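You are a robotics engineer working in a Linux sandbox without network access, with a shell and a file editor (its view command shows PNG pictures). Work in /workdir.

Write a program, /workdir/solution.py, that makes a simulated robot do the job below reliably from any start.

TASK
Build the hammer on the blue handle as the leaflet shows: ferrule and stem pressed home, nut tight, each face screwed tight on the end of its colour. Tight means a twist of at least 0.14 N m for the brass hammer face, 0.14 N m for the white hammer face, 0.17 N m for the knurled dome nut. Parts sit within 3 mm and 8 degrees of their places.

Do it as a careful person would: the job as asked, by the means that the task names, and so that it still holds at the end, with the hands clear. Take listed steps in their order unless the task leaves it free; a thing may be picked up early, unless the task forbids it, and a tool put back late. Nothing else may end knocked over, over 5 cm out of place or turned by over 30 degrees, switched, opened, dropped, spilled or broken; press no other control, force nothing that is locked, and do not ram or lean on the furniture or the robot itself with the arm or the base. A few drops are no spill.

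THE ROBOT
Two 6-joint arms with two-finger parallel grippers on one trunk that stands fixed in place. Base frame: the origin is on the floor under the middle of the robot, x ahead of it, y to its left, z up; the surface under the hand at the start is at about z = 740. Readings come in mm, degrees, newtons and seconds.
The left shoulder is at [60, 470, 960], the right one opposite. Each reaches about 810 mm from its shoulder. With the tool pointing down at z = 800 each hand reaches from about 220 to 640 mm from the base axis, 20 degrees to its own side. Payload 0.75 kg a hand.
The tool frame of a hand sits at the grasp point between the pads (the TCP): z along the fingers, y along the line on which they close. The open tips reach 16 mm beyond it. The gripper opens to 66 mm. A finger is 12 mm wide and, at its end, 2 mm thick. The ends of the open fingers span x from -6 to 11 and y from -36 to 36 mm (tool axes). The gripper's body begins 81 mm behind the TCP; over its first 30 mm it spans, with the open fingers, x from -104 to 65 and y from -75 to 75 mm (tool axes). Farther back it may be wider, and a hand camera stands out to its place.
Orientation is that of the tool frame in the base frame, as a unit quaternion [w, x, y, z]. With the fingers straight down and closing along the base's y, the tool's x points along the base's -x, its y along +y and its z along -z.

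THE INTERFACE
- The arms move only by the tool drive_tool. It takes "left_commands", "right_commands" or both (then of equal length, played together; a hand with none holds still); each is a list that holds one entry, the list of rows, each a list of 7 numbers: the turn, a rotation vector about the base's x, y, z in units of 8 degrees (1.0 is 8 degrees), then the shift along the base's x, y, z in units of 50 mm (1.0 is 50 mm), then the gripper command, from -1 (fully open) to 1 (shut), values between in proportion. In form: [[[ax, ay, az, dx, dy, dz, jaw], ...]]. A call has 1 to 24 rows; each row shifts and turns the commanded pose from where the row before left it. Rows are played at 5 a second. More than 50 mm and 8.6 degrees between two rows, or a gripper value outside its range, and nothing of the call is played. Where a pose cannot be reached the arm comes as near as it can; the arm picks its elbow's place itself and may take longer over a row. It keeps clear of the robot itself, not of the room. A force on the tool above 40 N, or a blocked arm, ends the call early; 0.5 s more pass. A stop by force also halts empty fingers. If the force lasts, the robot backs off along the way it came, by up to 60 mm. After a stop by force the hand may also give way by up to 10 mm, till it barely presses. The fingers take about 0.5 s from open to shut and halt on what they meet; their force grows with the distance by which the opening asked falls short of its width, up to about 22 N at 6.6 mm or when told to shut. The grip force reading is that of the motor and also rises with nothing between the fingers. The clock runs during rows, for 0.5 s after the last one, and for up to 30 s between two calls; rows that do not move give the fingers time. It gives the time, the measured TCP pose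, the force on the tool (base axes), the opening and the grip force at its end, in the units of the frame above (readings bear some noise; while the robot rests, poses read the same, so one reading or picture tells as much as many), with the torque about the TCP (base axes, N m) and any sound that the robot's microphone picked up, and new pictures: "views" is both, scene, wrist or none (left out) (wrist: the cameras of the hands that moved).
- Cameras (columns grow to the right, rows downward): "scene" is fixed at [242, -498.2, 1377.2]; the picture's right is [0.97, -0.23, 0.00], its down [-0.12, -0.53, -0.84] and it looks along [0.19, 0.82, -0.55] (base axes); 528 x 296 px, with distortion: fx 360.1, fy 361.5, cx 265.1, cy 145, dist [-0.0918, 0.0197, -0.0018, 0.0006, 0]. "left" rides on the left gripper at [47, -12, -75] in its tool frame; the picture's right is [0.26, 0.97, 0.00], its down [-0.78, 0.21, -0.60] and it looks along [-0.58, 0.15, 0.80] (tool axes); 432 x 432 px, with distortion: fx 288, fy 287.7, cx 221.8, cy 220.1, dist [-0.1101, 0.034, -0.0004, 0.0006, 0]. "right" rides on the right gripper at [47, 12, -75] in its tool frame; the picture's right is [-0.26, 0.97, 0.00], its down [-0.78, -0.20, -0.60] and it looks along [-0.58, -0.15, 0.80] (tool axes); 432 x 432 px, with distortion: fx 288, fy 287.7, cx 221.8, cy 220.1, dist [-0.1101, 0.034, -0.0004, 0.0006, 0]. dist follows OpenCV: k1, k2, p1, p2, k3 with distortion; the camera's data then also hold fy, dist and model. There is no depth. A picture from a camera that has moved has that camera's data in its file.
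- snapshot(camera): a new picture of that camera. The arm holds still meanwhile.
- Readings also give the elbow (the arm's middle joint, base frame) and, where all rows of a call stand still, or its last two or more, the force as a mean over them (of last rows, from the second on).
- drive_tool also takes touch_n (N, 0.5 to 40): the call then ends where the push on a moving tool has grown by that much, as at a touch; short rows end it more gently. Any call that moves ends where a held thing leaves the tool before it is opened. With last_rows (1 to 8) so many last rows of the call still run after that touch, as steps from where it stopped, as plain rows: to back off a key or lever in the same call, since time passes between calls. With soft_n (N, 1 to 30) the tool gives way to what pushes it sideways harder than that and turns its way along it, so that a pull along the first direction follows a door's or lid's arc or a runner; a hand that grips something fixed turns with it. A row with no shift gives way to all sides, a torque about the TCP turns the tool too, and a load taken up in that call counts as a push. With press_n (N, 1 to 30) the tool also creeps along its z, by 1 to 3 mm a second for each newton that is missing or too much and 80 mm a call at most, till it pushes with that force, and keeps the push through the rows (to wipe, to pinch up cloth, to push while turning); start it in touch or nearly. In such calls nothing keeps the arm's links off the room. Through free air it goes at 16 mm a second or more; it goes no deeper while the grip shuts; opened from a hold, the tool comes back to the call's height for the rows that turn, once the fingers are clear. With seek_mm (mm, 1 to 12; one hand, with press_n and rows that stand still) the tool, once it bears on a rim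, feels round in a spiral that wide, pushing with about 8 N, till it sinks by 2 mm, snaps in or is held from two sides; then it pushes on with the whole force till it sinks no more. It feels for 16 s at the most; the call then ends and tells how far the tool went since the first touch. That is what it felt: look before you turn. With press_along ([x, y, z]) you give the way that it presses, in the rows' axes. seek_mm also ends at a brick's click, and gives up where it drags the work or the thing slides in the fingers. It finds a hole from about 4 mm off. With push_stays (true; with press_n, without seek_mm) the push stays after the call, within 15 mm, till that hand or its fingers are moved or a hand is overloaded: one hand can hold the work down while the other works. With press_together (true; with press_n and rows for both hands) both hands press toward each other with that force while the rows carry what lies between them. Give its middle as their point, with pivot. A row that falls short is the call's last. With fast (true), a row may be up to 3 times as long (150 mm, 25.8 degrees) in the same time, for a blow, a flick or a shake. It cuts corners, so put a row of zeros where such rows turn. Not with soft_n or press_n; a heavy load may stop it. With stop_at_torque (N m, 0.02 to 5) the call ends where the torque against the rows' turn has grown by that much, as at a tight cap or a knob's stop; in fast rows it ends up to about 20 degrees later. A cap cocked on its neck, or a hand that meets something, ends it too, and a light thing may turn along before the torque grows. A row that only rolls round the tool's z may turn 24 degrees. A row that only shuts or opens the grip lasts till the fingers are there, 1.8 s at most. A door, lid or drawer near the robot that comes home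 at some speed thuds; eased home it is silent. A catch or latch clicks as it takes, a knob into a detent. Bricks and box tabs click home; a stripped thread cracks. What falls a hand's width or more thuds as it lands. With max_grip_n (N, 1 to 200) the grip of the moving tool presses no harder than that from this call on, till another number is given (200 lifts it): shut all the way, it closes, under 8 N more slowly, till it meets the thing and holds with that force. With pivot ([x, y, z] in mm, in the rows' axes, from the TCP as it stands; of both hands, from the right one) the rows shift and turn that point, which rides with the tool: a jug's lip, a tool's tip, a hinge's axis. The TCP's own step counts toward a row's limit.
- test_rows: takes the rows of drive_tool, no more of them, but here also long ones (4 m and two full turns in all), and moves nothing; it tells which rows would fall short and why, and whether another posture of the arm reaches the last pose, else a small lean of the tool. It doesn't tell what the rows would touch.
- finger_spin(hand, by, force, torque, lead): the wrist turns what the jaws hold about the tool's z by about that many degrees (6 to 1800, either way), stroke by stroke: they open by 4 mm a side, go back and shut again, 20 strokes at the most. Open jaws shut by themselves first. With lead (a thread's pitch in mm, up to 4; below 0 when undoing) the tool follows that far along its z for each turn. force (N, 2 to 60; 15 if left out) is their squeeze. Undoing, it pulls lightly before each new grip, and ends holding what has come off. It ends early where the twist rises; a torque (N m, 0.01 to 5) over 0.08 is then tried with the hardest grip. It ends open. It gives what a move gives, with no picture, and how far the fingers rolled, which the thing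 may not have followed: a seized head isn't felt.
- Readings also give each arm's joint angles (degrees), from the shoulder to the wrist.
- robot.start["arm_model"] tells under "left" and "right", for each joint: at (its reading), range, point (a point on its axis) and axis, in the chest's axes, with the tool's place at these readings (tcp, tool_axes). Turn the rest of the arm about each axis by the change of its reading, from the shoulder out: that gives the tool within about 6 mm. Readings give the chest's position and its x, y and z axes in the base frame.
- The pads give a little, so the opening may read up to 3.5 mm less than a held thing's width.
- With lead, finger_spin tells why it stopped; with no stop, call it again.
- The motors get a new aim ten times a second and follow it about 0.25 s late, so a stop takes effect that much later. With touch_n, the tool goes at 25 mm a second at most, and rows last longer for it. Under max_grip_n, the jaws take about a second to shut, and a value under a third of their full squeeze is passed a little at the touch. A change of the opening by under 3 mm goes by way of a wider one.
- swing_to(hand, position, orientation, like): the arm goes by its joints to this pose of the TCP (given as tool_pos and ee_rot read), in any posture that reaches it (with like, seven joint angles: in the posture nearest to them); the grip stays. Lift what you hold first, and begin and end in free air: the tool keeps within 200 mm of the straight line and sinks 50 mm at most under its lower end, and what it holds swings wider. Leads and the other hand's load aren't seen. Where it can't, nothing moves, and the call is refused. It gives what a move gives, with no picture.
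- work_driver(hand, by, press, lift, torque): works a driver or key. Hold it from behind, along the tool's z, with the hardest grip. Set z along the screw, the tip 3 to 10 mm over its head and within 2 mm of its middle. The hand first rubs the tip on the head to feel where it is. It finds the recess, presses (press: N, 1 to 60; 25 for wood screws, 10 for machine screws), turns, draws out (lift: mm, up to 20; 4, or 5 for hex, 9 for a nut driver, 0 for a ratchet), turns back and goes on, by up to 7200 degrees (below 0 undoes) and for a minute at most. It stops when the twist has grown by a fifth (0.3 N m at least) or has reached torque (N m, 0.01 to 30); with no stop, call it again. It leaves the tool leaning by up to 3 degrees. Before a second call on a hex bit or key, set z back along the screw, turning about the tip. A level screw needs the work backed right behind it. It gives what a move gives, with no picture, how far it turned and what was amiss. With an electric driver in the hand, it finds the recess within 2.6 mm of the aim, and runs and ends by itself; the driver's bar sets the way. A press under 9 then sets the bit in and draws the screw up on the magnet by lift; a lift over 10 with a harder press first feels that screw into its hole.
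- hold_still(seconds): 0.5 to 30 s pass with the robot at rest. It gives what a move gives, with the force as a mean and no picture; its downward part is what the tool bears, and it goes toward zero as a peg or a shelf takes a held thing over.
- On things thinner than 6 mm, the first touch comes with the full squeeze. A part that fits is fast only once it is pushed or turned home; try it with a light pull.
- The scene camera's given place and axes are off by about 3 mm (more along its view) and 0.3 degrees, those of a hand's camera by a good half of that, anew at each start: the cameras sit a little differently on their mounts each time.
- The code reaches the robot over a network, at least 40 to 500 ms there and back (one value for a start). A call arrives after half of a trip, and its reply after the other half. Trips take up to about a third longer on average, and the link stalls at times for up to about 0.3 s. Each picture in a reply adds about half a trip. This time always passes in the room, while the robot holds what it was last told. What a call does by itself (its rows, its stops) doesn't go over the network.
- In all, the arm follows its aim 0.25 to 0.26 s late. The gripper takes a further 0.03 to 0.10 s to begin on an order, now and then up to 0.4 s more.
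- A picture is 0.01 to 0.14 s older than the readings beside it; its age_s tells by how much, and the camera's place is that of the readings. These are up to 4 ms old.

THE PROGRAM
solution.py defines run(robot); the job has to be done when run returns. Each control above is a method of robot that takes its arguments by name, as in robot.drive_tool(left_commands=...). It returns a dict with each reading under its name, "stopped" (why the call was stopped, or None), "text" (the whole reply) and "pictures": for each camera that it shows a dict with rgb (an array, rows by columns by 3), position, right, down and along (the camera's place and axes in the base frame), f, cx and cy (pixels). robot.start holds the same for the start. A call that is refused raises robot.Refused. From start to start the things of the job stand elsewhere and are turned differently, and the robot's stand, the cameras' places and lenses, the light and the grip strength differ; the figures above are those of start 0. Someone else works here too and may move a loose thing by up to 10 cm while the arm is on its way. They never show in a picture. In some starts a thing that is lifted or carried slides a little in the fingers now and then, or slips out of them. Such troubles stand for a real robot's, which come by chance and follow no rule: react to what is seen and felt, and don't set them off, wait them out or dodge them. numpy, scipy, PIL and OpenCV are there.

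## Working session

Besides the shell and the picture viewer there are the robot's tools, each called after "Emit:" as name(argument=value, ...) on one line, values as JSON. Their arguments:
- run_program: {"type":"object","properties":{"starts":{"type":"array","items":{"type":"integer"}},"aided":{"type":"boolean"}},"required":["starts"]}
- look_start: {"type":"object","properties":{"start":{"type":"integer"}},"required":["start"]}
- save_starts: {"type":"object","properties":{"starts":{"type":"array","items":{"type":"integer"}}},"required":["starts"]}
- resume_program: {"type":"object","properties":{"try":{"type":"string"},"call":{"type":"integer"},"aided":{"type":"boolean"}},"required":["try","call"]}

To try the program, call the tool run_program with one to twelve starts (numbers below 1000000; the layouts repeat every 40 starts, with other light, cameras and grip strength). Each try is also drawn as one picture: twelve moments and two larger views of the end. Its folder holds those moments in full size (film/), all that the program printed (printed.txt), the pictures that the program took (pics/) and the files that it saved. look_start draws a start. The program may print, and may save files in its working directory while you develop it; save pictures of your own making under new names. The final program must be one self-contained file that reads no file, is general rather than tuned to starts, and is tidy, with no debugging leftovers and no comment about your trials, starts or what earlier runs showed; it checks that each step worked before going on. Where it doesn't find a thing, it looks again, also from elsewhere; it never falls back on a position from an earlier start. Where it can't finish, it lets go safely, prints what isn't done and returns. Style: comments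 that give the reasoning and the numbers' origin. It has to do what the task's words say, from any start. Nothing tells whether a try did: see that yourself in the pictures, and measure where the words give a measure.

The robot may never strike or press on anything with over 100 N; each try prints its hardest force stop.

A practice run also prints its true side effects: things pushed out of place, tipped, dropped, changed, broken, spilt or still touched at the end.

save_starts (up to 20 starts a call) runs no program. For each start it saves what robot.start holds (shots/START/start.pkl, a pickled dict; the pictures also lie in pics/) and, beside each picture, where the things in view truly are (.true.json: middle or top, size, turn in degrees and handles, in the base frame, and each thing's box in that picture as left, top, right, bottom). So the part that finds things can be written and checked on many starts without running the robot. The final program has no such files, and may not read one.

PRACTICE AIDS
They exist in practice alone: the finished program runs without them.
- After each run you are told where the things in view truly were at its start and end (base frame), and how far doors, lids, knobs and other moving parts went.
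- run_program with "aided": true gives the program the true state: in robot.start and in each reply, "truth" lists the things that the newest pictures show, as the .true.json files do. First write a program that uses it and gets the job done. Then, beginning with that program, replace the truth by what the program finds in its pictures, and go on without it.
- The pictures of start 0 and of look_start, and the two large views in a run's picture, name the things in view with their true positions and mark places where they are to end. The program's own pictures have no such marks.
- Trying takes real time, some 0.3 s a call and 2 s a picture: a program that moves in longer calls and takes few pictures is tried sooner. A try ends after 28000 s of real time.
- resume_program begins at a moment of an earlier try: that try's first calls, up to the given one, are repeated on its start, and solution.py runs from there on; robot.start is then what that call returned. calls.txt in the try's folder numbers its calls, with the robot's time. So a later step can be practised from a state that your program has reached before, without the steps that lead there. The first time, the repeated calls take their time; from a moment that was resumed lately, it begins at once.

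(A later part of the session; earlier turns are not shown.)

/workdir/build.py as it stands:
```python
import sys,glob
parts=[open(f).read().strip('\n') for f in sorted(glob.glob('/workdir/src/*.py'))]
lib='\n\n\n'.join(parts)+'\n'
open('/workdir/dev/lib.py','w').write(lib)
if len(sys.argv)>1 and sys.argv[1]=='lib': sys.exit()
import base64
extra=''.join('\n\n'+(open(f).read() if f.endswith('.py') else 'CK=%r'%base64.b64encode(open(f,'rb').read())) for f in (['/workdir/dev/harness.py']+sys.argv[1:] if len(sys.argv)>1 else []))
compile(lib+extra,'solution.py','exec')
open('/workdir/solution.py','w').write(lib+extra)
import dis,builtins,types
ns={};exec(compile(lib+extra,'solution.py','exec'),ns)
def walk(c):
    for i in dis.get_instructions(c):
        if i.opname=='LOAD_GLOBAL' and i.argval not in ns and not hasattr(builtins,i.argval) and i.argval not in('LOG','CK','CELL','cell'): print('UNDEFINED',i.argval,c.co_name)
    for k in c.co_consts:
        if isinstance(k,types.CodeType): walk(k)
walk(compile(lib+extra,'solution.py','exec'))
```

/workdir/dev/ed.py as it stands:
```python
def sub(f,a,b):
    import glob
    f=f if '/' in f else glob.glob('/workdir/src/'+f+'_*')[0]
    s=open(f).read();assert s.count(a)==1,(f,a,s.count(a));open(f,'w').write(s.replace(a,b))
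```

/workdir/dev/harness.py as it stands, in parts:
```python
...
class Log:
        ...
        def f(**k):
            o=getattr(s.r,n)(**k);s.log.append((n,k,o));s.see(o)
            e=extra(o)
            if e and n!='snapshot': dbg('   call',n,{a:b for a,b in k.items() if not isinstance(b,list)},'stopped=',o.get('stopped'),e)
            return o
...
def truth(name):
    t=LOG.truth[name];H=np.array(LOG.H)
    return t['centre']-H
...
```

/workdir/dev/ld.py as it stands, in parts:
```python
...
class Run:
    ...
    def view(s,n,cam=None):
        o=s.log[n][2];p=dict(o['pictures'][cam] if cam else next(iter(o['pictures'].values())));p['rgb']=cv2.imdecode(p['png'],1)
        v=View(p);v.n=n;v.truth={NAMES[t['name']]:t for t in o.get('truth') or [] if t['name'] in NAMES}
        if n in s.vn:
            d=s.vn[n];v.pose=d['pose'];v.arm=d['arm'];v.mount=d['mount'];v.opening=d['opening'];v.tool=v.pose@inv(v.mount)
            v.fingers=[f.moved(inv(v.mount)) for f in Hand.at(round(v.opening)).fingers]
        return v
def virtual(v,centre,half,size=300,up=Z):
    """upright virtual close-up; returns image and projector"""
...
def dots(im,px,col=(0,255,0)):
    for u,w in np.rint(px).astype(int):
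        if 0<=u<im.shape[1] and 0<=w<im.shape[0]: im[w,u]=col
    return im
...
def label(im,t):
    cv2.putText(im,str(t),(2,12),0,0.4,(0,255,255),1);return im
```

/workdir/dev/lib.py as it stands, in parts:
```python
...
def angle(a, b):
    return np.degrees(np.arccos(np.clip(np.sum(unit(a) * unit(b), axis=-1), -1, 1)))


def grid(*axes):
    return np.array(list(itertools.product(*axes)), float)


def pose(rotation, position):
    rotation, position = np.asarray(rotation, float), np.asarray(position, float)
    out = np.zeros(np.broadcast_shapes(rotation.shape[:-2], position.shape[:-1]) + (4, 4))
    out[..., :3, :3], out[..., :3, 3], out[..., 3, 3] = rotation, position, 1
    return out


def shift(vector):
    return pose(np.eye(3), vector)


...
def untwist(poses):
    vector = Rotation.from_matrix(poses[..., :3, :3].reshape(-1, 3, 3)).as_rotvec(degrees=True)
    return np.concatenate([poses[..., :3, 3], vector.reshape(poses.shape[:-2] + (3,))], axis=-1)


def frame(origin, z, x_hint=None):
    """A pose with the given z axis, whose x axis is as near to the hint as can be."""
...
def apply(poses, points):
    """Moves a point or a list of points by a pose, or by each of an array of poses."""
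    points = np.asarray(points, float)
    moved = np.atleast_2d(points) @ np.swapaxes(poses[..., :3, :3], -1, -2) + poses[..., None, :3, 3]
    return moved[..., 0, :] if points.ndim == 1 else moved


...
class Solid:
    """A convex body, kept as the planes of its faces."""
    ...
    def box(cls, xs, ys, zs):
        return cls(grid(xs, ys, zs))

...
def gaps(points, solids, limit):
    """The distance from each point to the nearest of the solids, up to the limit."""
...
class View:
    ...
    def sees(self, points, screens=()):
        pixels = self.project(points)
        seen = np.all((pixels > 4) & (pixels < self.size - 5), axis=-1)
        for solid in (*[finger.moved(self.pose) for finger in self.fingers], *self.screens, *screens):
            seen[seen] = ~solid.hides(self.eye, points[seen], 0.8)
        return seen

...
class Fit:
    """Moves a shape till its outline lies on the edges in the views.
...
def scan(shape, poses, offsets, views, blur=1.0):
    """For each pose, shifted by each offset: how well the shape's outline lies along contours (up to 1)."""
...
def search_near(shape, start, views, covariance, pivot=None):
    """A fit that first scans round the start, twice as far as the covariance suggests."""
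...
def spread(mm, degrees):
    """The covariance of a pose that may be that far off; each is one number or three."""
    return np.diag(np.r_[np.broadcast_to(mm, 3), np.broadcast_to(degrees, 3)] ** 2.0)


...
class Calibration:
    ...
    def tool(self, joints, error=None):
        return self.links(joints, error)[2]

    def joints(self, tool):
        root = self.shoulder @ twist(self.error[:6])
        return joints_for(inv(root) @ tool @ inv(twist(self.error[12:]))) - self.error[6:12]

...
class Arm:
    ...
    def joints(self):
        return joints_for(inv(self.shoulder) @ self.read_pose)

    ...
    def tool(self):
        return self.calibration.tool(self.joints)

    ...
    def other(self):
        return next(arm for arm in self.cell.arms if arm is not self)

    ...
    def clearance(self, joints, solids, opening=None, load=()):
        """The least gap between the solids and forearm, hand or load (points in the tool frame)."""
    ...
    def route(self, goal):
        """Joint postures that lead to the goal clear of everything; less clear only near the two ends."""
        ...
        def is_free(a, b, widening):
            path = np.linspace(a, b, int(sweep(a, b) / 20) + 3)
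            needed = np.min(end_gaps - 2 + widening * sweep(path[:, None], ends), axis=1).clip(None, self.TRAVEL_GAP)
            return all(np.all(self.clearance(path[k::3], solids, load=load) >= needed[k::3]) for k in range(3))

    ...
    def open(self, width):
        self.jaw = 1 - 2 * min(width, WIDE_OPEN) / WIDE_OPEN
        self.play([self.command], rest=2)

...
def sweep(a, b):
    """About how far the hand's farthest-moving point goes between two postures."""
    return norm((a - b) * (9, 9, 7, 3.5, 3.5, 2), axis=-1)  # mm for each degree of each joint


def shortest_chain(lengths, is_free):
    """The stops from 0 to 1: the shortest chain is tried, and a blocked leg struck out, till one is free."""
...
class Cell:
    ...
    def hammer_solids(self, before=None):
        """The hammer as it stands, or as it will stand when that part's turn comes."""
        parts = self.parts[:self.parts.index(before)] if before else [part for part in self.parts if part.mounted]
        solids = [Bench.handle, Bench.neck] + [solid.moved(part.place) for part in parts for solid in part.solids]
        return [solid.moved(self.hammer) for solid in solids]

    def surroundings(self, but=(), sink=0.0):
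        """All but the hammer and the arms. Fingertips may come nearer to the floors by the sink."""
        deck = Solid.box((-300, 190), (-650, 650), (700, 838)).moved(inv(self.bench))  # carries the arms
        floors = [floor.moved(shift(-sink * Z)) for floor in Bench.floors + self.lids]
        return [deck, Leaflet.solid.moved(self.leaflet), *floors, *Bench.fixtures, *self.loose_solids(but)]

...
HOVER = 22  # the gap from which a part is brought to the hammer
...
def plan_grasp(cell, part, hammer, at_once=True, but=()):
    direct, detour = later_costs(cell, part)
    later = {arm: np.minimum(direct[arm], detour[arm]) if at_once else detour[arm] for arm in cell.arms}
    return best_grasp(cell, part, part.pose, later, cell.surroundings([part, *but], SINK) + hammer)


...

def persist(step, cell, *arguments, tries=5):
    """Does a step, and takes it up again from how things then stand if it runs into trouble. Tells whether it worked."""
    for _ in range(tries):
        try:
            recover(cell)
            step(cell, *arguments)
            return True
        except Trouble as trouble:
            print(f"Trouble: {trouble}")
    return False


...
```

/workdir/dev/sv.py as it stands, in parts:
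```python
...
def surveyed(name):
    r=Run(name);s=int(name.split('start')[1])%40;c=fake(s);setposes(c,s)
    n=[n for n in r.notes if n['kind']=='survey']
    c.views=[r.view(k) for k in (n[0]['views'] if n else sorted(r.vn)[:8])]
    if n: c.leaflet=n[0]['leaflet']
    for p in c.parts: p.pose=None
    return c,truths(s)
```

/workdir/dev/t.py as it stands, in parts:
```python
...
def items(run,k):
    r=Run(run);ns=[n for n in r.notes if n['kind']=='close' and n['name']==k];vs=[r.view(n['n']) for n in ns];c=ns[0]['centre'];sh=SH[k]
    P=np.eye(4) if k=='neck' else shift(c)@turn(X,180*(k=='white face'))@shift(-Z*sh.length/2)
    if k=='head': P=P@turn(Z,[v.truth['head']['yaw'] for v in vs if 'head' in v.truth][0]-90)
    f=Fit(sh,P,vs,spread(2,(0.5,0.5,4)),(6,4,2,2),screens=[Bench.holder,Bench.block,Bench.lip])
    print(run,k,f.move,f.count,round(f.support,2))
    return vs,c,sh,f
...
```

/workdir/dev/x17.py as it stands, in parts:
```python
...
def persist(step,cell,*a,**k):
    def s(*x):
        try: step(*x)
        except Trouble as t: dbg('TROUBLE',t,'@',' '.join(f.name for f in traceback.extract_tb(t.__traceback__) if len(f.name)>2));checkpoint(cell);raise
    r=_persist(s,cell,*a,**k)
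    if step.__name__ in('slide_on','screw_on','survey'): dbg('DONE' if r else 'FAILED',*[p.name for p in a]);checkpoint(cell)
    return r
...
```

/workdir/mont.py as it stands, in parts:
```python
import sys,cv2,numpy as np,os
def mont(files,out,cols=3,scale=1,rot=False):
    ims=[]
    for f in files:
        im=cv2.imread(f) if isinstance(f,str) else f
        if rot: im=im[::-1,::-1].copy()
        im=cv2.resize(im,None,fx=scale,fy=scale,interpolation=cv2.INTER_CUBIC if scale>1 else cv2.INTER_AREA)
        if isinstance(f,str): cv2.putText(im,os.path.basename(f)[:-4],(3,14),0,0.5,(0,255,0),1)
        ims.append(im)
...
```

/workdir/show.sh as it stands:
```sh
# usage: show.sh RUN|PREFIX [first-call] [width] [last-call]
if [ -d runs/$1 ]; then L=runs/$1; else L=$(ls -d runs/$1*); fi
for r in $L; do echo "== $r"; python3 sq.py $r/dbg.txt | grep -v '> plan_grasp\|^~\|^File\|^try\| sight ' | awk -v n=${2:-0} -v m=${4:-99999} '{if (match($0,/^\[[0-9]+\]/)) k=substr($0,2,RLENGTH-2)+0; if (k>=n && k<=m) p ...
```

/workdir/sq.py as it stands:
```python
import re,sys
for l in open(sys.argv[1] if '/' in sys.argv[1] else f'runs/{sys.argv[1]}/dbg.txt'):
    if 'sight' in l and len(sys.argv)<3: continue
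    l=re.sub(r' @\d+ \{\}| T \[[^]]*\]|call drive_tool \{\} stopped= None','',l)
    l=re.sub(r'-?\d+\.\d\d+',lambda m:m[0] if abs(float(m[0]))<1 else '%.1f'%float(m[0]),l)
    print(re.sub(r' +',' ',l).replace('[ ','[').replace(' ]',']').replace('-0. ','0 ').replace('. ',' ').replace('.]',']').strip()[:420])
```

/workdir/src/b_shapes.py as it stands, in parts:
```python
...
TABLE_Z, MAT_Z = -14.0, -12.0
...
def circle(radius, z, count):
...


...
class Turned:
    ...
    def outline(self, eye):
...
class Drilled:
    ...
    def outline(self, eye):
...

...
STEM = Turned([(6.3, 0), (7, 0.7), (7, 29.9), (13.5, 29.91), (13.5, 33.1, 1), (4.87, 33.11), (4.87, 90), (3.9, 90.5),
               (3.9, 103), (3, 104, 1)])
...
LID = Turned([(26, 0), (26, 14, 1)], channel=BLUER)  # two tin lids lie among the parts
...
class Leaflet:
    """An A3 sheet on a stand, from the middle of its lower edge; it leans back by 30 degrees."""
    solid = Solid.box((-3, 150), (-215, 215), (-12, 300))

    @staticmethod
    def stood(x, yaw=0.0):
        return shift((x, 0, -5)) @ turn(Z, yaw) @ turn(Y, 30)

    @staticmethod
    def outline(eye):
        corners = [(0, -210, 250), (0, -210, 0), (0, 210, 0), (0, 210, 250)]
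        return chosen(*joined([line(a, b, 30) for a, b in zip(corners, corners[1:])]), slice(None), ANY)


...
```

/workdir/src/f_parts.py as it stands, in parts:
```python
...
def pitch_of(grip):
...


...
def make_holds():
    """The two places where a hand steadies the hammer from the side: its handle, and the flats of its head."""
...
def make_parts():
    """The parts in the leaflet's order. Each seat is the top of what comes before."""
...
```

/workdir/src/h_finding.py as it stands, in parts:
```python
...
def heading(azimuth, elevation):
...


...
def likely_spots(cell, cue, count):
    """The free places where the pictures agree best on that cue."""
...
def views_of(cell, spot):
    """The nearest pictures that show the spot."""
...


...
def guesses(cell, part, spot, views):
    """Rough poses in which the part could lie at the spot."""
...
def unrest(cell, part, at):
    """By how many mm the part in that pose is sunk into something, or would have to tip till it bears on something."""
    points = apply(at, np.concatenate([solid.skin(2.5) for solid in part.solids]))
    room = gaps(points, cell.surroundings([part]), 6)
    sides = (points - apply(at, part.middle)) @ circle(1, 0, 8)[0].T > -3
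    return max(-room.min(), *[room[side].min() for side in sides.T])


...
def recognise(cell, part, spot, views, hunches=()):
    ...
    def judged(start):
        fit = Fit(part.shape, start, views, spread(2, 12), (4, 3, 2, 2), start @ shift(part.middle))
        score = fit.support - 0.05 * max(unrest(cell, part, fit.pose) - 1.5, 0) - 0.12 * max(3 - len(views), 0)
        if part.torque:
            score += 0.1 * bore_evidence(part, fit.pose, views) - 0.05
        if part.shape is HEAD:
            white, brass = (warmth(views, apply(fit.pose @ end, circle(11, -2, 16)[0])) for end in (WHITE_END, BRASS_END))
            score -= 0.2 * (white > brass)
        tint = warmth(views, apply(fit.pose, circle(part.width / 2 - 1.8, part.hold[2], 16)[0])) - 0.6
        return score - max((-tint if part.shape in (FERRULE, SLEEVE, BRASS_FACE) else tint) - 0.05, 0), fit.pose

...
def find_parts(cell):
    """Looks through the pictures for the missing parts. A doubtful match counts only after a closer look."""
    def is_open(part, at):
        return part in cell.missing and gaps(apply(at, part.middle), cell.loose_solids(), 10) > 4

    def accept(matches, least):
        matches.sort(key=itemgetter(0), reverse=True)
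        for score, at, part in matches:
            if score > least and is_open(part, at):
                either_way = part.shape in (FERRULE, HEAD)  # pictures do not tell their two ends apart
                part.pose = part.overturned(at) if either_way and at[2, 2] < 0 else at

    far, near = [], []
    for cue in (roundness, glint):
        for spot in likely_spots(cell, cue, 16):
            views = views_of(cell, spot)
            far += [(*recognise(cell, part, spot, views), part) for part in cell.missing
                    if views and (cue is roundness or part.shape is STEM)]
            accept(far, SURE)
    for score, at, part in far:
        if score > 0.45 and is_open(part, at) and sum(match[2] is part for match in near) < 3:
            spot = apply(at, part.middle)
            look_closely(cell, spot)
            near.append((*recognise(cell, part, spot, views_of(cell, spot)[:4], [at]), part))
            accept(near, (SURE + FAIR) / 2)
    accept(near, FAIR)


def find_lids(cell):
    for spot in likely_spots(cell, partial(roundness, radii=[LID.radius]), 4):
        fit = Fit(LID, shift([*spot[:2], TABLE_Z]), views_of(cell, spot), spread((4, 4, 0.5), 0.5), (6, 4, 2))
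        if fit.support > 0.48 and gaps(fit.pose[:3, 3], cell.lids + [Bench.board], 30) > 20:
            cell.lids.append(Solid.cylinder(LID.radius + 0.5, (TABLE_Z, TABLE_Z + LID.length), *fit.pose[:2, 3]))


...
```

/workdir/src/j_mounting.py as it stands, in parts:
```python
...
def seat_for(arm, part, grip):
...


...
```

```bash
cd /workdir; python3 build.py lib; cat > dev/ck.py <<'E'
from ld import *
from types import SimpleNamespace as NS
def load(name,n):
    r=Run(name);d=pickle.load(open(f'/workdir/runs/{name}/ck{n}.pkl','rb'));reply={}
    for _,_,o in r.log[:n+1]: reply.update(o)
    cell=object.__new__(Cell);cell.__dict__.update(d['cell'],robot=None,reply=reply,parts=make_parts(),arms=[],sounds=d["sounds"],lids=[Solid(c) for c in d["lids"]],views=[],random=np.random.default_rng(0))
    cell.handle,cell.flats=make_holds();cell.run=r;cell.truth={k:dict(t,c=t['centre']-d['H']) for k,t in d['truth'].items()}
    for p,P in zip(cell.parts,d['parts']): p.pose,p.mounted=P[:2];p.__dict__.update(*P[2:])
    for s in d['arms']:
        a=object.__new__(Arm);a.__dict__.update(s);a.cell=cell;a.calibration=object.__new__(Calibration);a.calibration.__dict__.update(s['cal']);a.views=deque(maxlen=12);a.held={**{p.name:p for p in cell.parts},'handle':cell.handle,'flats':cell.flats}.get(s['held']);cell.arms.append(a)
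    return cell
E
cat > /tmp/a5.py <<'E'
import sys,time; sys.path.insert(0,'/workdir/dev')
from ck import *
cell=load('047_start24',259);r=cell.run
arm=cell.arms[0];part=arm.held
goal=arm.calibration.joints(seat_for(arm,part,arm.grip)@shift((part.ledges[0]+HOVER)*Z)@inv(arm.grip))
print(arm.joints,goal);print(arm.tool)
solids=cell.solids()+arm.other.solids();load_=apply(arm.grip,part.skin)
print(arm.clearance(np.array([arm.joints,goal]),solids,load=load_))
for h in (10,30,70,120,190,230):
    q=arm.calibration.joints(shift(h*Z)@arm.tool);print(h,q,arm.clearance(q,solids,load=load_))
for h in (10,30,70):
    q=arm.calibration.joints(shift(h*Z)@arm.calibration.tool(goal));print(h,q,arm.clearance(q,solids,load=load_))
print(arm.other.joints)
E
python3 /tmp/a5.py
```

```text
[-56.87  28.4   96.97  -3.14  51.75 107.86] [ -49.35   34.63   45.68   -6.57   97.65 -154.26]
[[  0.96   0.26   0.05 -86.5 ]
 [  0.26  -0.96  -0.03  32.06]
 [  0.04   0.04  -1.    67.43]
 [  0.     0.     0.     1.  ]]
[15.86 20.87]
10 [-56.86  27.33  96.57  -3.16  53.23 107.91] 8.873928675567612
30 [-56.84  25.29  95.58  -3.21  56.26 108.01] 3.6989985763920004
70 [-56.8   21.73  92.84  -3.29  62.55 108.19] 2.7583152129824198
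120 [-56.76  18.34  87.95  -3.36  70.83 108.4 ] 26.0
190 [-56.7   15.83  78.09  -3.41  83.2  108.69] 26.0
230 [-56.66  15.76  70.56  -3.42  90.81 108.85] 26.0
10 [ -49.34   35.27   42.63   -6.58  100.07 -154.34] 26.0
30 [ -49.33   37.3    35.06   -6.63  105.6  -154.55] 26.0
70 [ -49.3    39.87   23.27   -6.77  114.81 -154.91] 26.0
[15.34  0.29 84.56  0.29 80.63 -0.31]
```

```bash
cd /workdir; python3 - <<'E'
import sys; sys.path.insert(0,'/workdir/dev')
from ed import sub
sub('e','''        def is_free(a, b, widening):
            path = np.linspace(a, b, int(sweep(a, b) / 20) + 3)
            needed = np.min(end_gaps - 2 + widening * sweep(path[:, None], ends), axis=1).clip(None, self.TRAVEL_GAP)
''','''        def is_free(a, b, widening=0.15, berth=self.TRAVEL_GAP):
            path = np.linspace(a, b, int(sweep(a, b) / (0.8 * berth)) + 3)
            needed = np.min(end_gaps - 2 + widening * sweep(path[:, None], ends), axis=1).clip(None, berth)
''')
sub('e','''        if is_free(start, goal, 0.15):
            return [goal]
        random, tools = np.random.default_rng(0), self.calibration.tool(ends)
        steps = shift(np.outer([30, 70, 120, 190], Z))[:, None]
        away = self.calibration.joints(np.r_[steps @ tools, tools @ inv(steps)])
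''','''        if is_free(start, goal):
            return [goal]
        random, tools = self.cell.random, self.calibration.tool(ends)
        steps, aside = shift(np.outer([30, 70, 120, 190], Z)), shift(np.r_[circle(45, 0, 6)[0], circle(45, 150, 6)[0]])
        away = self.calibration.joints(np.r_[np.r_[steps, aside][:, None] @ tools, tools @ inv(steps)[:, None]])
''')
sub('e','''        for widening in (0.15, 0.02):
            chain = shortest_chain(sweep(stops[:, None], stops) + 40, lambda i, j: is_free(stops[i], stops[j], widening))
''','''        for demands in ((0.15,), (0.02,), (0.02, 8)):
            chain = shortest_chain(sweep(stops[:, None], stops) + 40, lambda i, j: is_free(stops[i], stops[j], *demands))
''')
E
python3 build.py lib; cat >> /tmp/a5.py <<'E'
for k in range(3):
    t=time.time();w=arm.route(goal);print(arm.calibration.tool(np.array(w))[:,:3,3].round(),time.time()-t)
E
python3 /tmp/a5.py | tail -12; bash show.sh 047_start18 0 150 | tail -32; grep -A14 Traceback runs/047_start18/dbg.txt | tail -3; tail -22 runs/047_start18/dbg.txt | grep File
```

```text
30 [ -49.33   37.3    35.06   -6.63  105.6  -154.55] 26.0
70 [ -49.3    39.87   23.27   -6.77  114.81 -154.91] 26.0
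[15.34  0.29 84.56  0.29 80.63 -0.31]
[[-131.   32.   67.]
 [-151.  -50.  352.]
 [  -1.    2.  269.]] 0.37169480323791504
[[-131.   32.   67.]
 [-139.   -5.  347.]
 [  -1.    2.  269.]] 0.23068857192993164
[[-131.   32.   67.]
 [-198. -129.  345.]
 [  -1.    2.  269.]] 0.2734360694885254
[51] > bring left t 141
[54] inhand left at [4.2 0.21 13.3] pitch 9.1 w 25.8 112 0.91 centre [-2.4 1.9 176.7] tilt 0.9 TRUTH ferrule [-2 2 176] tilt 1 yaw 102.0
[55] > pass_ledge left t 151
[57] heard: snap
[57] > press_home left t 155
[63] hammer l 224 0.45 [-2.7 3.0 -0.02] [8.8 8.7 203.2] TRUTH head [42 -135 21] t
[63] gap ferrule -1.6 sup 0.74 ang 84 ferrule [0 0 147] tilt 0 yaw 103.0
[63] DONE ferrule
[63] checkpoint 63
[63] > locate stem t 167
[63] < plan_grasp none
[63] TROUBLE neither hand can get at the stem @ slide_on fetch pick
[63] checkpoint 63
[63] > locate stem t 167
[79] > look_closely t 209
[87] Traceback (most recent call last):
if persist(screw_on if part.torque else slide_on, cell, part):
r=_persist(s,cell,*a,**k)
step(cell, *arguments)
arm = fetch(cell, part)
arm = cell.holder_of(part) or pick(cell, part)
locate(cell, part)
dbg('>',name,*[x.name for x in a if hasattr(x,'name')],'t %.0f'%next(o['time_s'] for _,_,o in LOG.log[::-1] if 'time_s' in o));r=f(*a,**k)
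find_parts(cell)
near.append((*recognise(cell, part, spot, views_of(cell, spot)[:4], [at]), part))
r=_rec(cell,p,spot,views,h)
best = max(map(judged, [*guesses(cell, part, spot, views), *hunches]), key=itemgetter(0))
shank = Fit(SHANK, shank, views, spread(3, 10), (4, 3, 2), shank @ shift(15 * Z)).pose
slopes, offsets, strengths = joined([self.measure(shape, v, moved_pivot, reach, screens) for v in views])
^^^^^^^^^^^^^^^^^^^^^^^^^^
ValueError: not enough values to unpack (expected 3, got 0)

  File "solution.py", line 2231, in s
    try: step(*x)
         ~~~~^^^^
  File "solution.py", line 2177, in g
  File "solution.py", line 1482, in locate
  File "solution.py", line 1464, in find_parts
  File "solution.py", line 2212, in recognise
  File "solution.py", line 1431, in recognise
  File "solution.py", line 1388, in guesses
  File "solution.py", line 536, in __init__
```

```bash
cd /workdir; bash show.sh 047_start18 0 150 | grep -i 'stem\|lids'; cat > /tmp/a6.py <<'E'
import sys,time; sys.path.insert(0,'/workdir/dev')
from ck import *
import glob
n=min(int(f.split('ck')[-1][:-4]) for f in glob.glob('/workdir/runs/047_start18/ck*.pkl'))
cell=load('047_start18',n);r=cell.run;p=cell.parts[1]
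print(n,p.pose,apply(p.pose,104*Z),cell.truth['stem'],cell.leaflet,untwist(cell.bench))
c=apply(p.pose,p.middle);ims=[]
vs=[r.view(k) for k in r.vn];vs=[v for v in vs if v.sees(c[None])[0]];vs.sort(key=lambda v:norm(v.eye-c))
for v in vs[:6]:
    im,pr=virtual(v,c,75,400);dots(im,pr(apply(p.pose,STEM.outline(apply(inv(p.pose),v.eye))[0])));ims.append(label(im,v.n))
mont(ims,'/workdir/v/s.png',3,1,0)
E
python3 /tmp/a6.py
```

```text
[40] match stem 0.77 [-2 0 88] 6 e 180.7 t 176/54
[40] lids 2 missing []
[63] > locate stem t 167
[63] TROUBLE neither hand can get at the stem @ slide_on fetch pick
[63] > locate stem t 167
40 [[  1.     0.01  -0.05   0.38]
 [  0.01  -1.     0.04  -1.84]
 [ -0.05  -0.04  -1.   139.94]
 [  0.     0.     0.     1.  ]] [-5.23  2.02 36.16] {'name': 'steel hammer stem', 'centre': [601.0, 63.0, 777.0], 'size': [27.0, 27.0, 104.0], 'yaw': -112.0, 'tilt': 54, 'foot_top_z': [732.0, 823.0], 'n': 40, 'c': array([166.,   8.,  23.])} [[  0.87  -0.     0.49 176.6 ]
 [  0.     1.    -0.    19.  ]
 [ -0.49   0.     0.87  -5.08]
 [  0.     0.     0.     1.  ]] [439.37  46.91 756.22  -0.85   1.06  -1.15]
```

View /workdir/v/s.png

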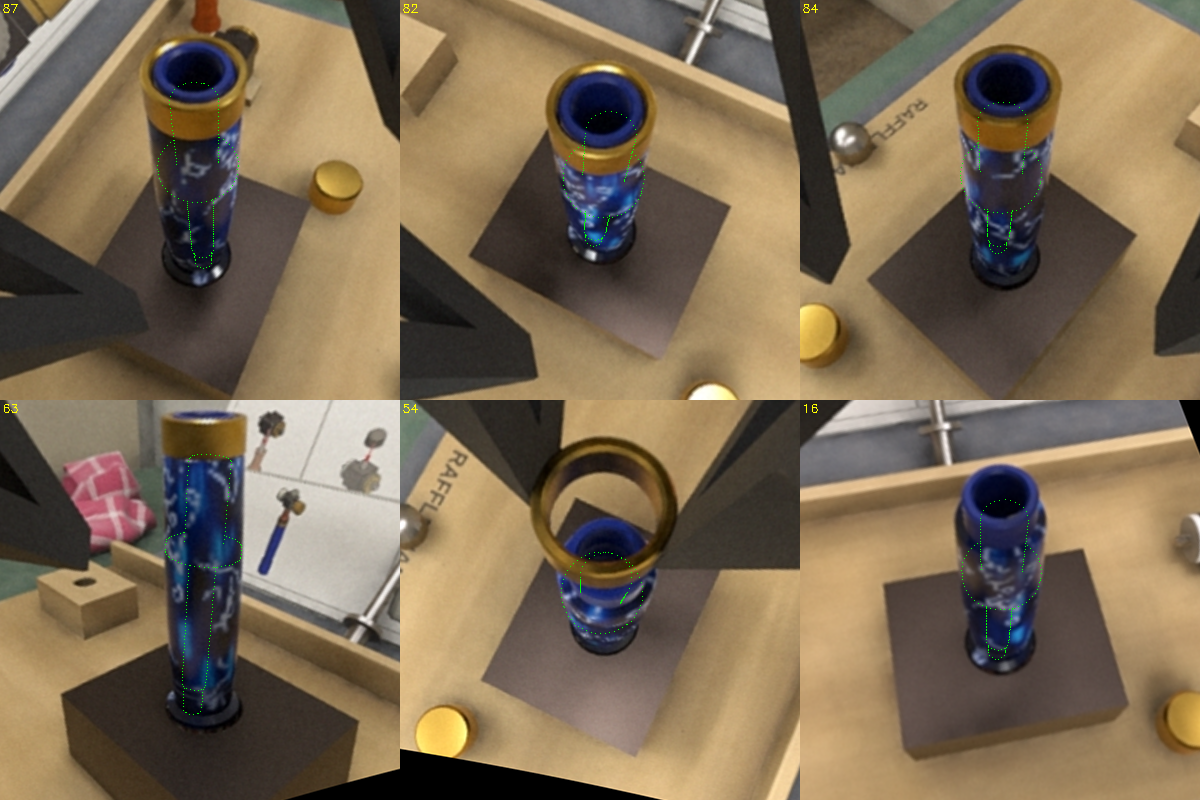

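```bash
cd /workdir; cat dev/sv.py; cat /tmp/t6.py
```

```text
from dev.fake import *
NEW=['045_start18']+['046_start%d'%k for k in (1,8,10,15,16,25,28,29,36,39,24,34)]
OLD='012_start0 012_start19 012_start27 019_start21 027_start6 030_start13 026_start17 041_start23 043_start35 043_start37 043_start38 020_start61'.split()
def surveyed(name):
    r=Run(name);s=int(name.split('start')[1])%40;c=fake(s);setposes(c,s)
    n=[n for n in r.notes if n['kind']=='survey']
    c.views=[r.view(k) for k in (n[0]['views'] if n else sorted(r.vn)[:8])]
    if n: c.leaflet=n[0]['leaflet']
    for p in c.parts: p.pose=None
    return c,truths(s)
from dev.sv import *
import time,sys
def job(name):
    c,t=surveyed(name);t0=time.time();out=[];c.lidlog=[]
    find_lids(c);find_parts(c)
    for p in c.parts:
        false=max([s for s,at,q in c.matches if q is p and norm(apply(at,p.middle)-t[p.name]['c'])>12],default=0)
        if p.pose is None: out.append(p.name[:3]+' NONE %d'%(100*max([s for s,at,q in c.matches if q is p])));continue
        tilt=angle(p.pose[:3,2],Z);tilt=180-tilt if p.name=='white face' else tilt;T=t[p.name]['tilt']
        if p.name=='head': tilt,T=untwist(p.pose)[5],0
        if p.name=='ferrule': T=min(T,180-T)
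        e=norm(apply(p.pose,p.middle)-t[p.name]['c'])
        out.append('%s %d(%d)'%(p.name[:3],100*p.score,100*false)+(' E%.1f T%d/%d'%(e,tilt,T) if e>2.2 or abs(tilt-T)>5 else ''))
    print(name[9:],' '.join(out),'lids',sorted(map(float,c.lidlog))[::-1][:3],'%.0fs'%(time.time()-t0),flush=True)
if __name__=='__main__':
    import multiprocessing as mp;cv2.setNumThreads(1)
    mp.Pool(2).map(job,[n for n in NEW+OLD if not sys.argv[1:] or n[9:] in sys.argv[1:]],1)
```

```bash
cd /workdir; python3 - <<'E'
import sys; sys.path.insert(0,'/workdir/dev')
from ed import sub
sub('h','room = gaps(points, cell.surroundings([part]), 6)','room = gaps(points, cell.surroundings([part]) + cell.hammer_solids(), 6)')
sub('h','''    best = max(map(judged, [*guesses''','''    if not views:
        return 0.0, shift(spot)
    best = max(map(judged, [*guesses''')
sub('h','''                    if views and (cue is roundness or part.shape is STEM)]''','''                    if cue is roundness or part.shape is STEM]''')
sub('h','''        fit = Fit(LID, shift([*spot[:2], TABLE_Z]), views_of(cell, spot), spread((4, 4, 0.5), 0.5), (6, 4, 2))
''','''        fit = Fit(LID, shift([*spot[:2], TABLE_Z]), views_of(cell, spot) or cell.views, spread((4, 4, 0.5), 0.5), (6, 4, 2))
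''')
E
python3 build.py lib; cat > dev/t6.py <<'E'
import sys; sys.path.insert(0,'/workdir/dev')
from dev.sv import *
import time,lib
R=lib.recognise
lib.look_closely=lambda *a:None
def job(name):
    c,t=surveyed(name);t0=time.time();out=[];M=[]
    def rec(cell,p,spot,views,h=()):
        s,at=R(cell,p,spot,views,h)
        if s>.4 and not h:
            n=sum(v.sees(apply(at,p.shape.outline(apply(inv(at),v.eye))[0])).sum() for v in views)
            M.append((name,p.name,s,scan(p.shape,[at],np.zeros((1,3)),views).max(),n/len(views),len(views),norm(apply(at,p.middle)-t[p.name]['c'])))
        return s,at
    lib.recognise=rec
    find_lids(c);find_parts(c)
    for p in c.parts:
        if p.pose is None: out.append(p.name[:3]+' NONE');continue
        tilt=angle(p.pose[:3,2],Z);tilt=180-tilt if p.name=='white face' else tilt;T=t[p.name]['tilt']
        if p.name=='head': tilt,T=untwist(p.pose)[5],0
        if p.name=='ferrule': T=min(T,180-T)
        e=norm(apply(p.pose,p.middle)-t[p.name]['c']);s=max([m[2] for m in M if m[1]==p.name and m[6]<6],default=0)
        if e>2.2 or abs(tilt-T)>5 or s<lib.SURE: out.append('%s %.2f E%.1f T%d/%d'%(p.name[:3],s,e,tilt,T))
    print(name[:3],name[9:],' '.join(out),'%.0fs'%(time.time()-t0),flush=True);return M
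if __name__=='__main__':
    import multiprocessing as mp;cv2.setNumThreads(1)
    M=sum(mp.Pool(2).map(job,sys.argv[1:] or NEW+['047_start18','047_start10','047_start36'],1),[]);pickle.dump(M,open('/tmp/M.pkl','wb'))
E
OMP_NUM_THREADS=1 OPENBLAS_NUM_THREADS=1 timeout 1500 python3 dev/t6.py
```

```text
046 1  46s
045 18 ste 0.60 E2.4 T54/54 79s
046 8  45s
046 15 bra 0.72 E1.5 T89/90 57s
046 10 fer 0.71 E0.6 T1/0 ste 0.64 E2.2 T0/0 sle 0.71 E1.1 T0/0 109s
046 16 fer 0.75 E2.1 T3/0 76s
046 25 nut 0.76 E0.8 T179/180 62s
046 28 nut 0.71 E2.6 T50/35 55s
046 29  44s
046 39  44s
046 24 sle 0.68 E1.5 T95/96 57s
046 36 fer NONE ste 0.70 E1.0 T0/0 nut 0.64 E2.7 T35/34 bra 0.76 E0.7 T5/5 128s
046 34  42s
047 18 ste NONE 83s
047 10 fer 0.69 E0.2 T1/0 78s
Still running in the background as job /tmp/bash_jobs.1000/e9bfccbb7bed (pid 8861).
```

```bash
sleep 40; cat /tmp/bash_jobs.1000/e9bfccbb7bed/stdout | tail -1; cd /workdir; python3 - <<'E'
import pickle,numpy as np
M=pickle.load(open('/tmp/M.pkl','rb'))
for p in dict.fromkeys(m[1] for m in M):
    T=[m for m in M if m[1]==p and m[6]<6];F=[m for m in M if m[1]==p and m[6]>=6]
    key=lambda m:m[2]+m[3]
    print(p,'TRUE low',' '.join('%.2f/%.2f/%d'%m[2:5] for m in sorted(T,key=key)[:5]),'med %.2f/%.2f'%tuple(np.median([m[2:4] for m in T],axis=0)),'mincount %d'%min(m[4] for m in T))
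    print('   FALSE hi',' '.join('%.2f/%.2f/%d'%m[2:5] for m in sorted(F,key=key)[::-1][:5]),len(F))
print([m for m in M if m[0]=='047_start18' and m[1]=='stem'])
E
```

```text
047 36 fer 0.66 E0.4 T0/0 ste 0.75 E1.2 T0/0 nut 0.68 E0.8 T36/34 108s
nut TRUE low 0.64/0.31/70 0.68/0.34/80 0.71/0.32/71 0.81/0.27/68 0.76/0.37/87 med 0.86/0.38 mincount 63
   FALSE hi 0.75/0.42/70 0.72/0.42/81 0.69/0.44/76 0.67/0.42/81 0.63/0.41/82 36
white face TRUE low 0.88/0.38/105 0.85/0.48/78 0.92/0.41/113 0.86/0.47/102 0.87/0.47/103 med 0.89/0.47 mincount 78
   FALSE hi 0.61/0.48/72 0.55/0.38/50 0.46/0.46/76 0.58/0.35/88 0.59/0.30/72 6
ferrule TRUE low 0.58/0.39/104 0.71/0.37/128 0.69/0.40/128 0.66/0.45/130 0.77/0.36/118 med 0.77/0.41 mincount 101
   FALSE hi 0.62/0.38/108 0.61/0.34/106 0.57/0.38/95 0.59/0.35/99 0.61/0.31/107 22
sleeve TRUE low 0.67/0.30/124 0.68/0.30/124 0.71/0.34/128 0.78/0.43/112 0.89/0.37/78 med 0.87/0.45 mincount 78
   FALSE hi 0.51/0.35/68 0.62/0.19/102 0.57/0.21/120 0.56/0.20/114 0.54/0.22/112 27
brass face TRUE low 0.46/0.32/104 0.72/0.35/109 0.80/0.44/116 0.80/0.44/107 0.79/0.46/108 med 0.80/0.46 mincount 104
   FALSE hi 0.66/0.42/88 0.54/0.41/85 0.44/0.28/88 0.40/0.24/94 4
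head TRUE low 0.78/0.25/233 0.81/0.26/257 0.84/0.26/272 0.85/0.26/275 0.84/0.27/251 med 0.86/0.27 mincount 233
   FALSE hi 0.42/0.10/250 1
stem TRUE low 0.60/0.21/132 0.63/0.24/186 0.64/0.25/171 0.70/0.34/191 0.70/0.34/192 med 0.77/0.34 mincount 132
   FALSE hi 0.52/0.21/68 0.53/0.20/94 0.58/0.12/127 0.54/0.15/122 0.54/0.15/122 35
[('047_start18', 'stem', np.float64(0.4006557859636766), np.float64(0.06537496765550625), np.float64(172.83333333333334), 6, np.float64(293.32220972060946)), ('047_start18', 'stem', np.float64(0.5378645454701138), np.float64(0.14875864852458787), np.float64(122.5), 6, np.float64(31.2254755808597)), ('047_start18', 'stem', np.float64(0.4810037252575819), np.float64(0.09926036922256026), np.float64(144.33333333333334), 6, np.float64(34.20336935760362)), ('047_start18', 'stem', np.float64(0.5345118854926422), np.float64(0.11320933843058847), np.float64(151.16666666666666), 6, np.float64(20.525054319296377)), ('047_start18', 'stem', np.float64(0.5378645454701138), np.float64(0.14875864852458787), np.float64(122.5), 6, np.float64(31.2254755808597)), ('047_start18', 'stem', np.float64(0.5422659889295958), np.float64(0.12959589928802864), np.float64(157.0), 6, np.float64(21.20665553194483)), ('047_start18', 'stem', np.float64(0.45898670791666024), np.float64(0.06356065760437124), np.float64(188.33333333333334), 6, np.float64(79.83798961302682)), ('047_start18', 'stem', np.float64(0.4648799077944407), np.float64(0.1178610808233839), np.float64(135.0), 4, np.float64(298.52093441975495)), ('047_start18', 'stem', np.float64(0.4327812878388214), np.float64(0.10908895043576365), np.float64(159.5), 6, np.float64(72.83251343061421)), ('047_start18', 'stem', np.float64(0.5219773420574446), np.float64(0.20720298673896054), np.float64(68.0), 6, np.float64(288.02994493793943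)), ('047_start18', 'stem', np.float64(0.4594612487309089), np.float64(0.1698763716340518), np.float64(119.83333333333333), 6, np.float64(287.91574681765894))]
```

```bash
cd /workdir; cat > /tmp/a7.py <<'E'
import sys,time; sys.path.insert(0,'/workdir/dev')
from dev.sv import *
c,t=surveyed('047_start18');p=c.parts[1];C=t['stem']['c'];print(t['stem'])
for q in c.parts:
    if q is not p: q.pose=shift(t[q.name]['c']-q.middle)
spots=list(likely_spots(c,glint,16));print(np.array(spots).round().astype(int).tolist())
ims=[]
for s in spots:
    if norm(s-C)<60:
        vs=views_of(c,s);print(s,[v.n for v in vs])
        for g in guesses(c,p,s,vs): print('  ',apply(g,p.middle).round(),g[:3,2].round(2),scan(STEM,[g],np.zeros((1,3)),vs).max().round(2))
T=frame(C,heading(-22,36))@shift(-p.middle);vs=views_of(c,C)
T=max([frame(C,heading(a,36))@shift(-p.middle) for a in range(-40,40,2)],key=lambda T:scan(STEM,[T],grid(*[(-1,0,1)]*3),vs).max())
f=search_near(STEM,T,vs,spread(1.5,3),shift(C));print(f.support,f.pose[:3,2],apply(f.pose,p.middle),unrest(c,p,f.pose),scan(STEM,[f.pose],np.zeros((1,3)),vs))
for v in vs[:6]:
    im,pr=virtual(v,C,65,400);P=apply(f.pose,STEM.outline(apply(inv(f.pose),v.eye))[0]);dots(im,pr(P[v.sees(P)]));ims.append(label(im,'%d %.0f'%(v.n,norm(v.eye-C))))
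mont(ims,'/workdir/v/s.png',3,1,0);pickle.dump(f.pose,open('/tmp/stem18.pkl','wb'))
E
python3 /tmp/a7.py
```

```text
{'name': 'steel hammer stem', 'centre': [601.0, 63.0, 777.0], 'size': [27.0, 27.0, 104.0], 'yaw': -112.0, 'tilt': 54, 'foot_top_z': [732.0, 823.0], 'box': [177, 138, 193, 162], 'c': array([166.,   8.,  23.])}
[[135, 8, 5], [156, 8, 13], [111, -4, 29], [48, -166, 12], [-123, -1, 25], [114, 284, 19], [111, 305, -7], [111, -133, 29], [111, 17, 29], [-120, -46, 7], [-75, 239, 5], [108, -67, 29], [108, -163, 29], [-117, 32, 7], [-12, -16, 48], [126, -34, 0]]
[135.   8.   5.] [16, 32, 14, 29, 11, 26]
   [178.  10.  26.] [ 0.86 -0.05  0.51] 0.17
   [109.  14. -15.] [-0.86  0.05 -0.51] 0.18
   [129.  14.  40.] [0. 0. 1.] 0.09
[156.   8.  13.] [16, 32, 14, 11, 26, 8]
   [164.  14.  34.] [0.55 0.06 0.83] 0.15
   [150.  12.  12.] [-0.55 -0.06 -0.83] 0.12
   [154.  14.  40.] [0. 0. 1.] 0.08
[111.   -4.   28.6] [16, 32, 14, 11, 8, 26]
   [120. -21.   0.] [-0.34  0.63  0.7 ] 0.13
   [126. -34. -13.] [ 0.34 -0.63 -0.7 ] 0.13
   [111. -10.  74.] [0. 0. 1.] 0.06
[111.   17.   28.6] [16, 32, 14, 29, 26, 8]
   [120.  49. -11.] [-0.22 -0.66  0.71] 0.14
   [121.  52. -14.] [ 0.22  0.66 -0.71] 0.1
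   [113.  13.  74.] [0. 0. 1.] 0.07
0.7651817847100563 [ 0.81 -0.    0.58] [166.45   7.56  24.4 ] 5.876815288609748 [[0.2]]
```

View /workdir/v/s.png

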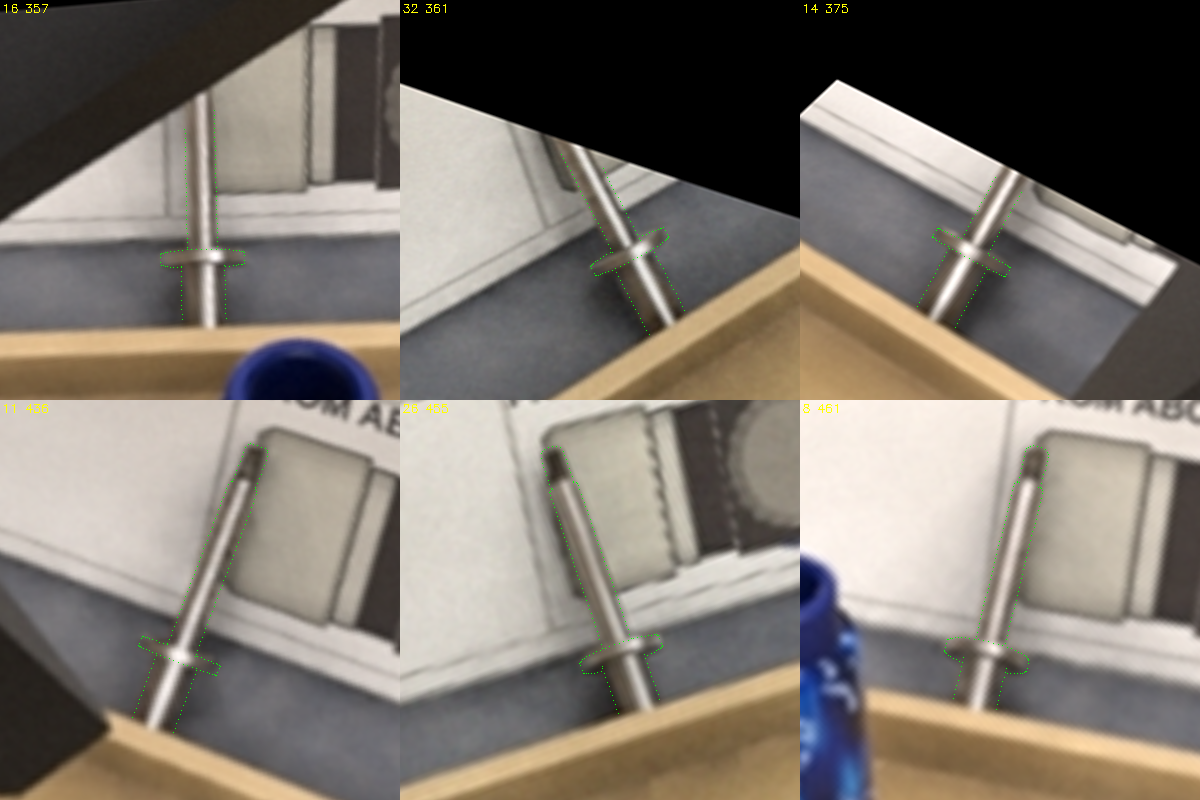

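```bash
cd /workdir; python3 - <<'E'
import sys; sys.path.insert(0,'/workdir/dev')
from ed import sub
sub('b','solid = Solid.box((-3, 150), (-215, 215), (-12, 300))','solid = Solid.box((0, 150), (-215, 215), (-12, 300))')
sub('h','''        if part.torque:
            score += 0.1''','''        score -= 1.5 * max(0.2 - scan(part.shape, [fit.pose], np.zeros((1, 3)), views).max(), 0)  # mere clutter
        if part.torque:
            score += 0.1''')
sub('h','if score > 0.45 and is_open','if score > 0.38 and is_open')
sub('l','def persist(step, cell, *arguments, tries=5):','def persist(step, cell, *arguments, tries=9):')
E
python3 build.py lib; cat > /tmp/a8.py <<'E'
import sys,time; sys.path.insert(0,'/workdir/dev')
from ck import *
cell=load('047_start18',40);p=cell.parts[1];p.pose=pickle.load(open('/tmp/stem18.pkl','rb'))
g=plan_grasp(cell,p,cell.hammer_solids());print(g.cost,g.arm.name,pitch_of(g.grip),g.opening,(p.pose@inv(g.grip)).round(2))
E
python3 /tmp/a8.py; python3 build.py dev/x17.py
```

```text
8.621517452437068 left 89.99999999999999 28.0 [[ -0.81   0.18   0.55 157.55]
 [  0.     0.95  -0.31  10.06]
 [ -0.58  -0.25  -0.77  27.37]
 [  0.     0.     0.     1.  ]]
```

Emit:
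run_program(starts=[0,36,25,18,24,28,29,3,16,21,15,2], aided=true)

```text
start 0: the simulator could not run this start; take another

start 36: the simulator could not run this start; take another

start 25: the simulator could not run this start; take another

start 18: the program ran to its end; ended at 704 s after 218 calls; force stops 0; side effects: none; picture: runs/048_start18/film.png
truly, at the start (base frame, mm): copper neck sleeve middle [517.0, -134.0, 771.0], turned -91.0 degrees; black hammer head middle [477.0, -80.0, 775.0], turned 106.0 degrees; hammer ferrule middle [362.0, 306.0, 748.0], turned -78.0 degrees; steel hammer stem middle [601.0, 63.0, 777.0], turned -112.0 degrees; knurled dome nut middle [310.0, 58.0, 763.0], turned -165.0 degrees; brass hammer face middle [386.0, -28.0, 763.0], turned -9.0 degrees; white hammer face middle [345.0, -155.0, 763.0], turned -4.0 degrees; drilled hammer handle middle [435.0, 55.0, 833.0], turned -90.0 degrees; steel holding block middle [435.0, 55.0, 772.0], turned -90.0 degrees; hammer parts board middle [425.0, 55.0, 761.0], turned -90.0 degrees; orange t-shirt middle [505.0, -694.0, 752.0], its own corners (two of the hem, then the upper outer ends) [[311.0, -691.0, 745.0], [307.0, -704.0, 765.0], [459.0, -776.0, 759.0], [454.0, -614.0, 759.0]], the middle of its top edge [615.0, -708.0, 759.0], 37% lying open; polish bottle middle [350.0, -415.0, 783.0], turned -90.0 degrees; polish bottle middle [440.0, -415.0, 783.0], turned -90.0 degrees; yellow duster middle [393.0, 487.0, 761.0], its own corners [[438.0, 379.0, 741.0], [432.0, 458.0, 741.0], [341.0, 576.0, 743.0], [391.0, 396.0, 750.0]], 19% lying open; hammer leaflet middle [708.0, 74.0, 875.0], turned -90.0 degrees
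truly, at the end (base frame, mm): copper neck sleeve middle [517.0, -134.0, 771.0], turned -91.0 degrees; black hammer head middle [477.0, -80.0, 775.0], turned 105.0 degrees; hammer ferrule middle [435.0, 55.0, 901.0], turned 150.0 degrees; steel hammer stem middle [372.0, 176.0, 765.0], turned 120.0 degrees; knurled dome nut middle [310.0, 58.0, 763.0], turned -165.0 degrees; brass hammer face middle [386.0, -28.0, 763.0], turned -9.0 degrees; white hammer face middle [345.0, -155.0, 763.0], turned -4.0 degrees; polish bottle middle [440.0, -415.0, 783.0], turned -90.0 degrees; polish bottle middle [350.0, -415.0, 783.0], turned -90.0 degrees; small wax tin middle [440.0, -335.0, 758.0], turned -90.0 degrees; small wax tin middle [350.0, -335.0, 758.0], turned -90.0 degrees; brown polish stand middle [540.0, -356.0, 755.0], turned -90.0 degrees; yellow duster middle [393.0, 487.0, 761.0], its own corners [[438.0, 379.0, 741.0], [432.0, 458.0, 741.0], [341.0, 576.0, 743.0], [391.0, 396.0, 750.0]], 19% lying open; orange tin lid middle [440.0, -248.0, 747.0], turned -90.0 degrees; orange tin lid middle [350.0, -248.0, 747.0], turned -90.0 degrees; pink cloth middle [636.0, 434.0, 764.0], its own corners [[641.0, 541.0, 741.0], [630.0, 447.0, 741.0], [574.0, 396.0, 782.0], [620.0, 500.0, 751.0]], 23% lying open
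Trouble: the right hand stopped 18 mm short of the stem
Trouble: the right hand stopped 20 mm short of the stem
Trouble: the right hand stopped 15 mm short of the stem
Trouble: the right hand stopped 21 mm short of the stem
Trouble: the right hand stopped 14 mm short of the stem
Trouble: the right hand stopped 29 mm short of the stem
Trouble: the right hand stopped 21 mm short of the stem
Trouble: the right hand stopped 20 mm short of the stem
Trouble: the right hand stopped 17 mm short of the stem
Not done: stem, sleeve, head, nut, brass face, white face.
calls 219 real 3348 cpu 369

start 24: the simulator could not run this start; take another

start 28: the simulator could not run this start; take another

start 29: the simulator could not run this start; take another

start 3: the simulator could not run this start; take another

start 16: the simulator could not run this start; take another

start 21: the simulator could not run this start; take another

start 15: the program ran to its end; ended at 1637 s after 951 calls; force stops 0; side effects: none; picture: runs/048_start15/film.png
truly, at the start (base frame, mm): copper neck sleeve middle [356.0, -131.0, 771.0], turned -81.0 degrees; black hammer head middle [527.0, -80.0, 775.0], turned 105.0 degrees; hammer ferrule middle [453.0, 249.0, 760.0], turned -77.0 degrees; steel hammer stem middle [488.0, 138.0, 806.0], turned -17.0 degrees; knurled dome nut middle [407.0, 172.0, 763.0], turned -125.0 degrees; brass hammer face middle [505.0, -212.0, 754.0], turned -27.0 degrees; white hammer face middle [512.0, -153.0, 763.0], turned 1.0 degrees; drilled hammer handle middle [485.0, 55.0, 833.0], turned -90.0 degrees; orange tin lid middle [400.0, -248.0, 747.0], turned -90.0 degrees; steel holding block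 middle [485.0, 55.0, 772.0], turned -90.0 degrees; hammer parts board middle [475.0, 55.0, 761.0], turned -90.0 degrees; orange tin lid middle [474.0, -251.0, 747.0], turned -95.0 degrees; small wax tin middle [400.0, -335.0, 758.0], turned -90.0 degrees; small wax tin middle [490.0, -335.0, 758.0], turned -90.0 degrees; polish bottle middle [400.0, -415.0, 783.0], turned -90.0 degrees
truly, at the end (base frame, mm): copper neck sleeve middle [485.0, 55.0, 928.0], turned -37.0 degrees; black hammer head middle [484.0, 55.0, 958.0], turned 85.0 degrees; hammer ferrule middle [485.0, 55.0, 901.0], turned -6.0 degrees; steel hammer stem middle [485.0, 55.0, 929.0], turned -8.0 degrees; knurled dome nut middle [485.0, 55.0, 980.0], turned -128.0 degrees; brass hammer face middle [484.0, 22.0, 958.0], turned -1.0 degrees; white hammer face middle [485.0, 88.0, 958.0], turned 179.0 degrees; polish bottle middle [490.0, -415.0, 783.0], turned -90.0 degrees; polish bottle middle [400.0, -415.0, 783.0], turned -90.0 degrees; small wax tin middle [490.0, -335.0, 758.0], turned -90.0 degrees; small wax tin middle [400.0, -335.0, 758.0], turned -90.0 degrees; yellow duster middle [443.0, 487.0, 761.0], its own corners [[488.0, 379.0, 741.0], [482.0, 458.0, 741.0], [391.0, 576.0, 743.0], [441.0, 396.0, 750.0]], 19% lying open; orange tin lid middle [474.0, -251.0, 747.0], turned -95.0 degrees; orange tin lid middle [400.0, -248.0, 747.0], turned -90.0 degrees; brown polish stand middle [590.0, -356.0, 755.0], turned -90.0 degrees; pink cloth middle [686.0, 434.0, 764.0], its own corners [[691.0, 541.0, 741.0], [680.0, 447.0, 741.0], [624.0, 396.0, 782.0], [670.0, 500.0, 751.0]], 23% lying open
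Trouble: the head does not go on
Trouble: the head does not go on
The hammer is built.
calls 952 real 4611 cpu 358

start 2: the simulator could not run this start; take another
```

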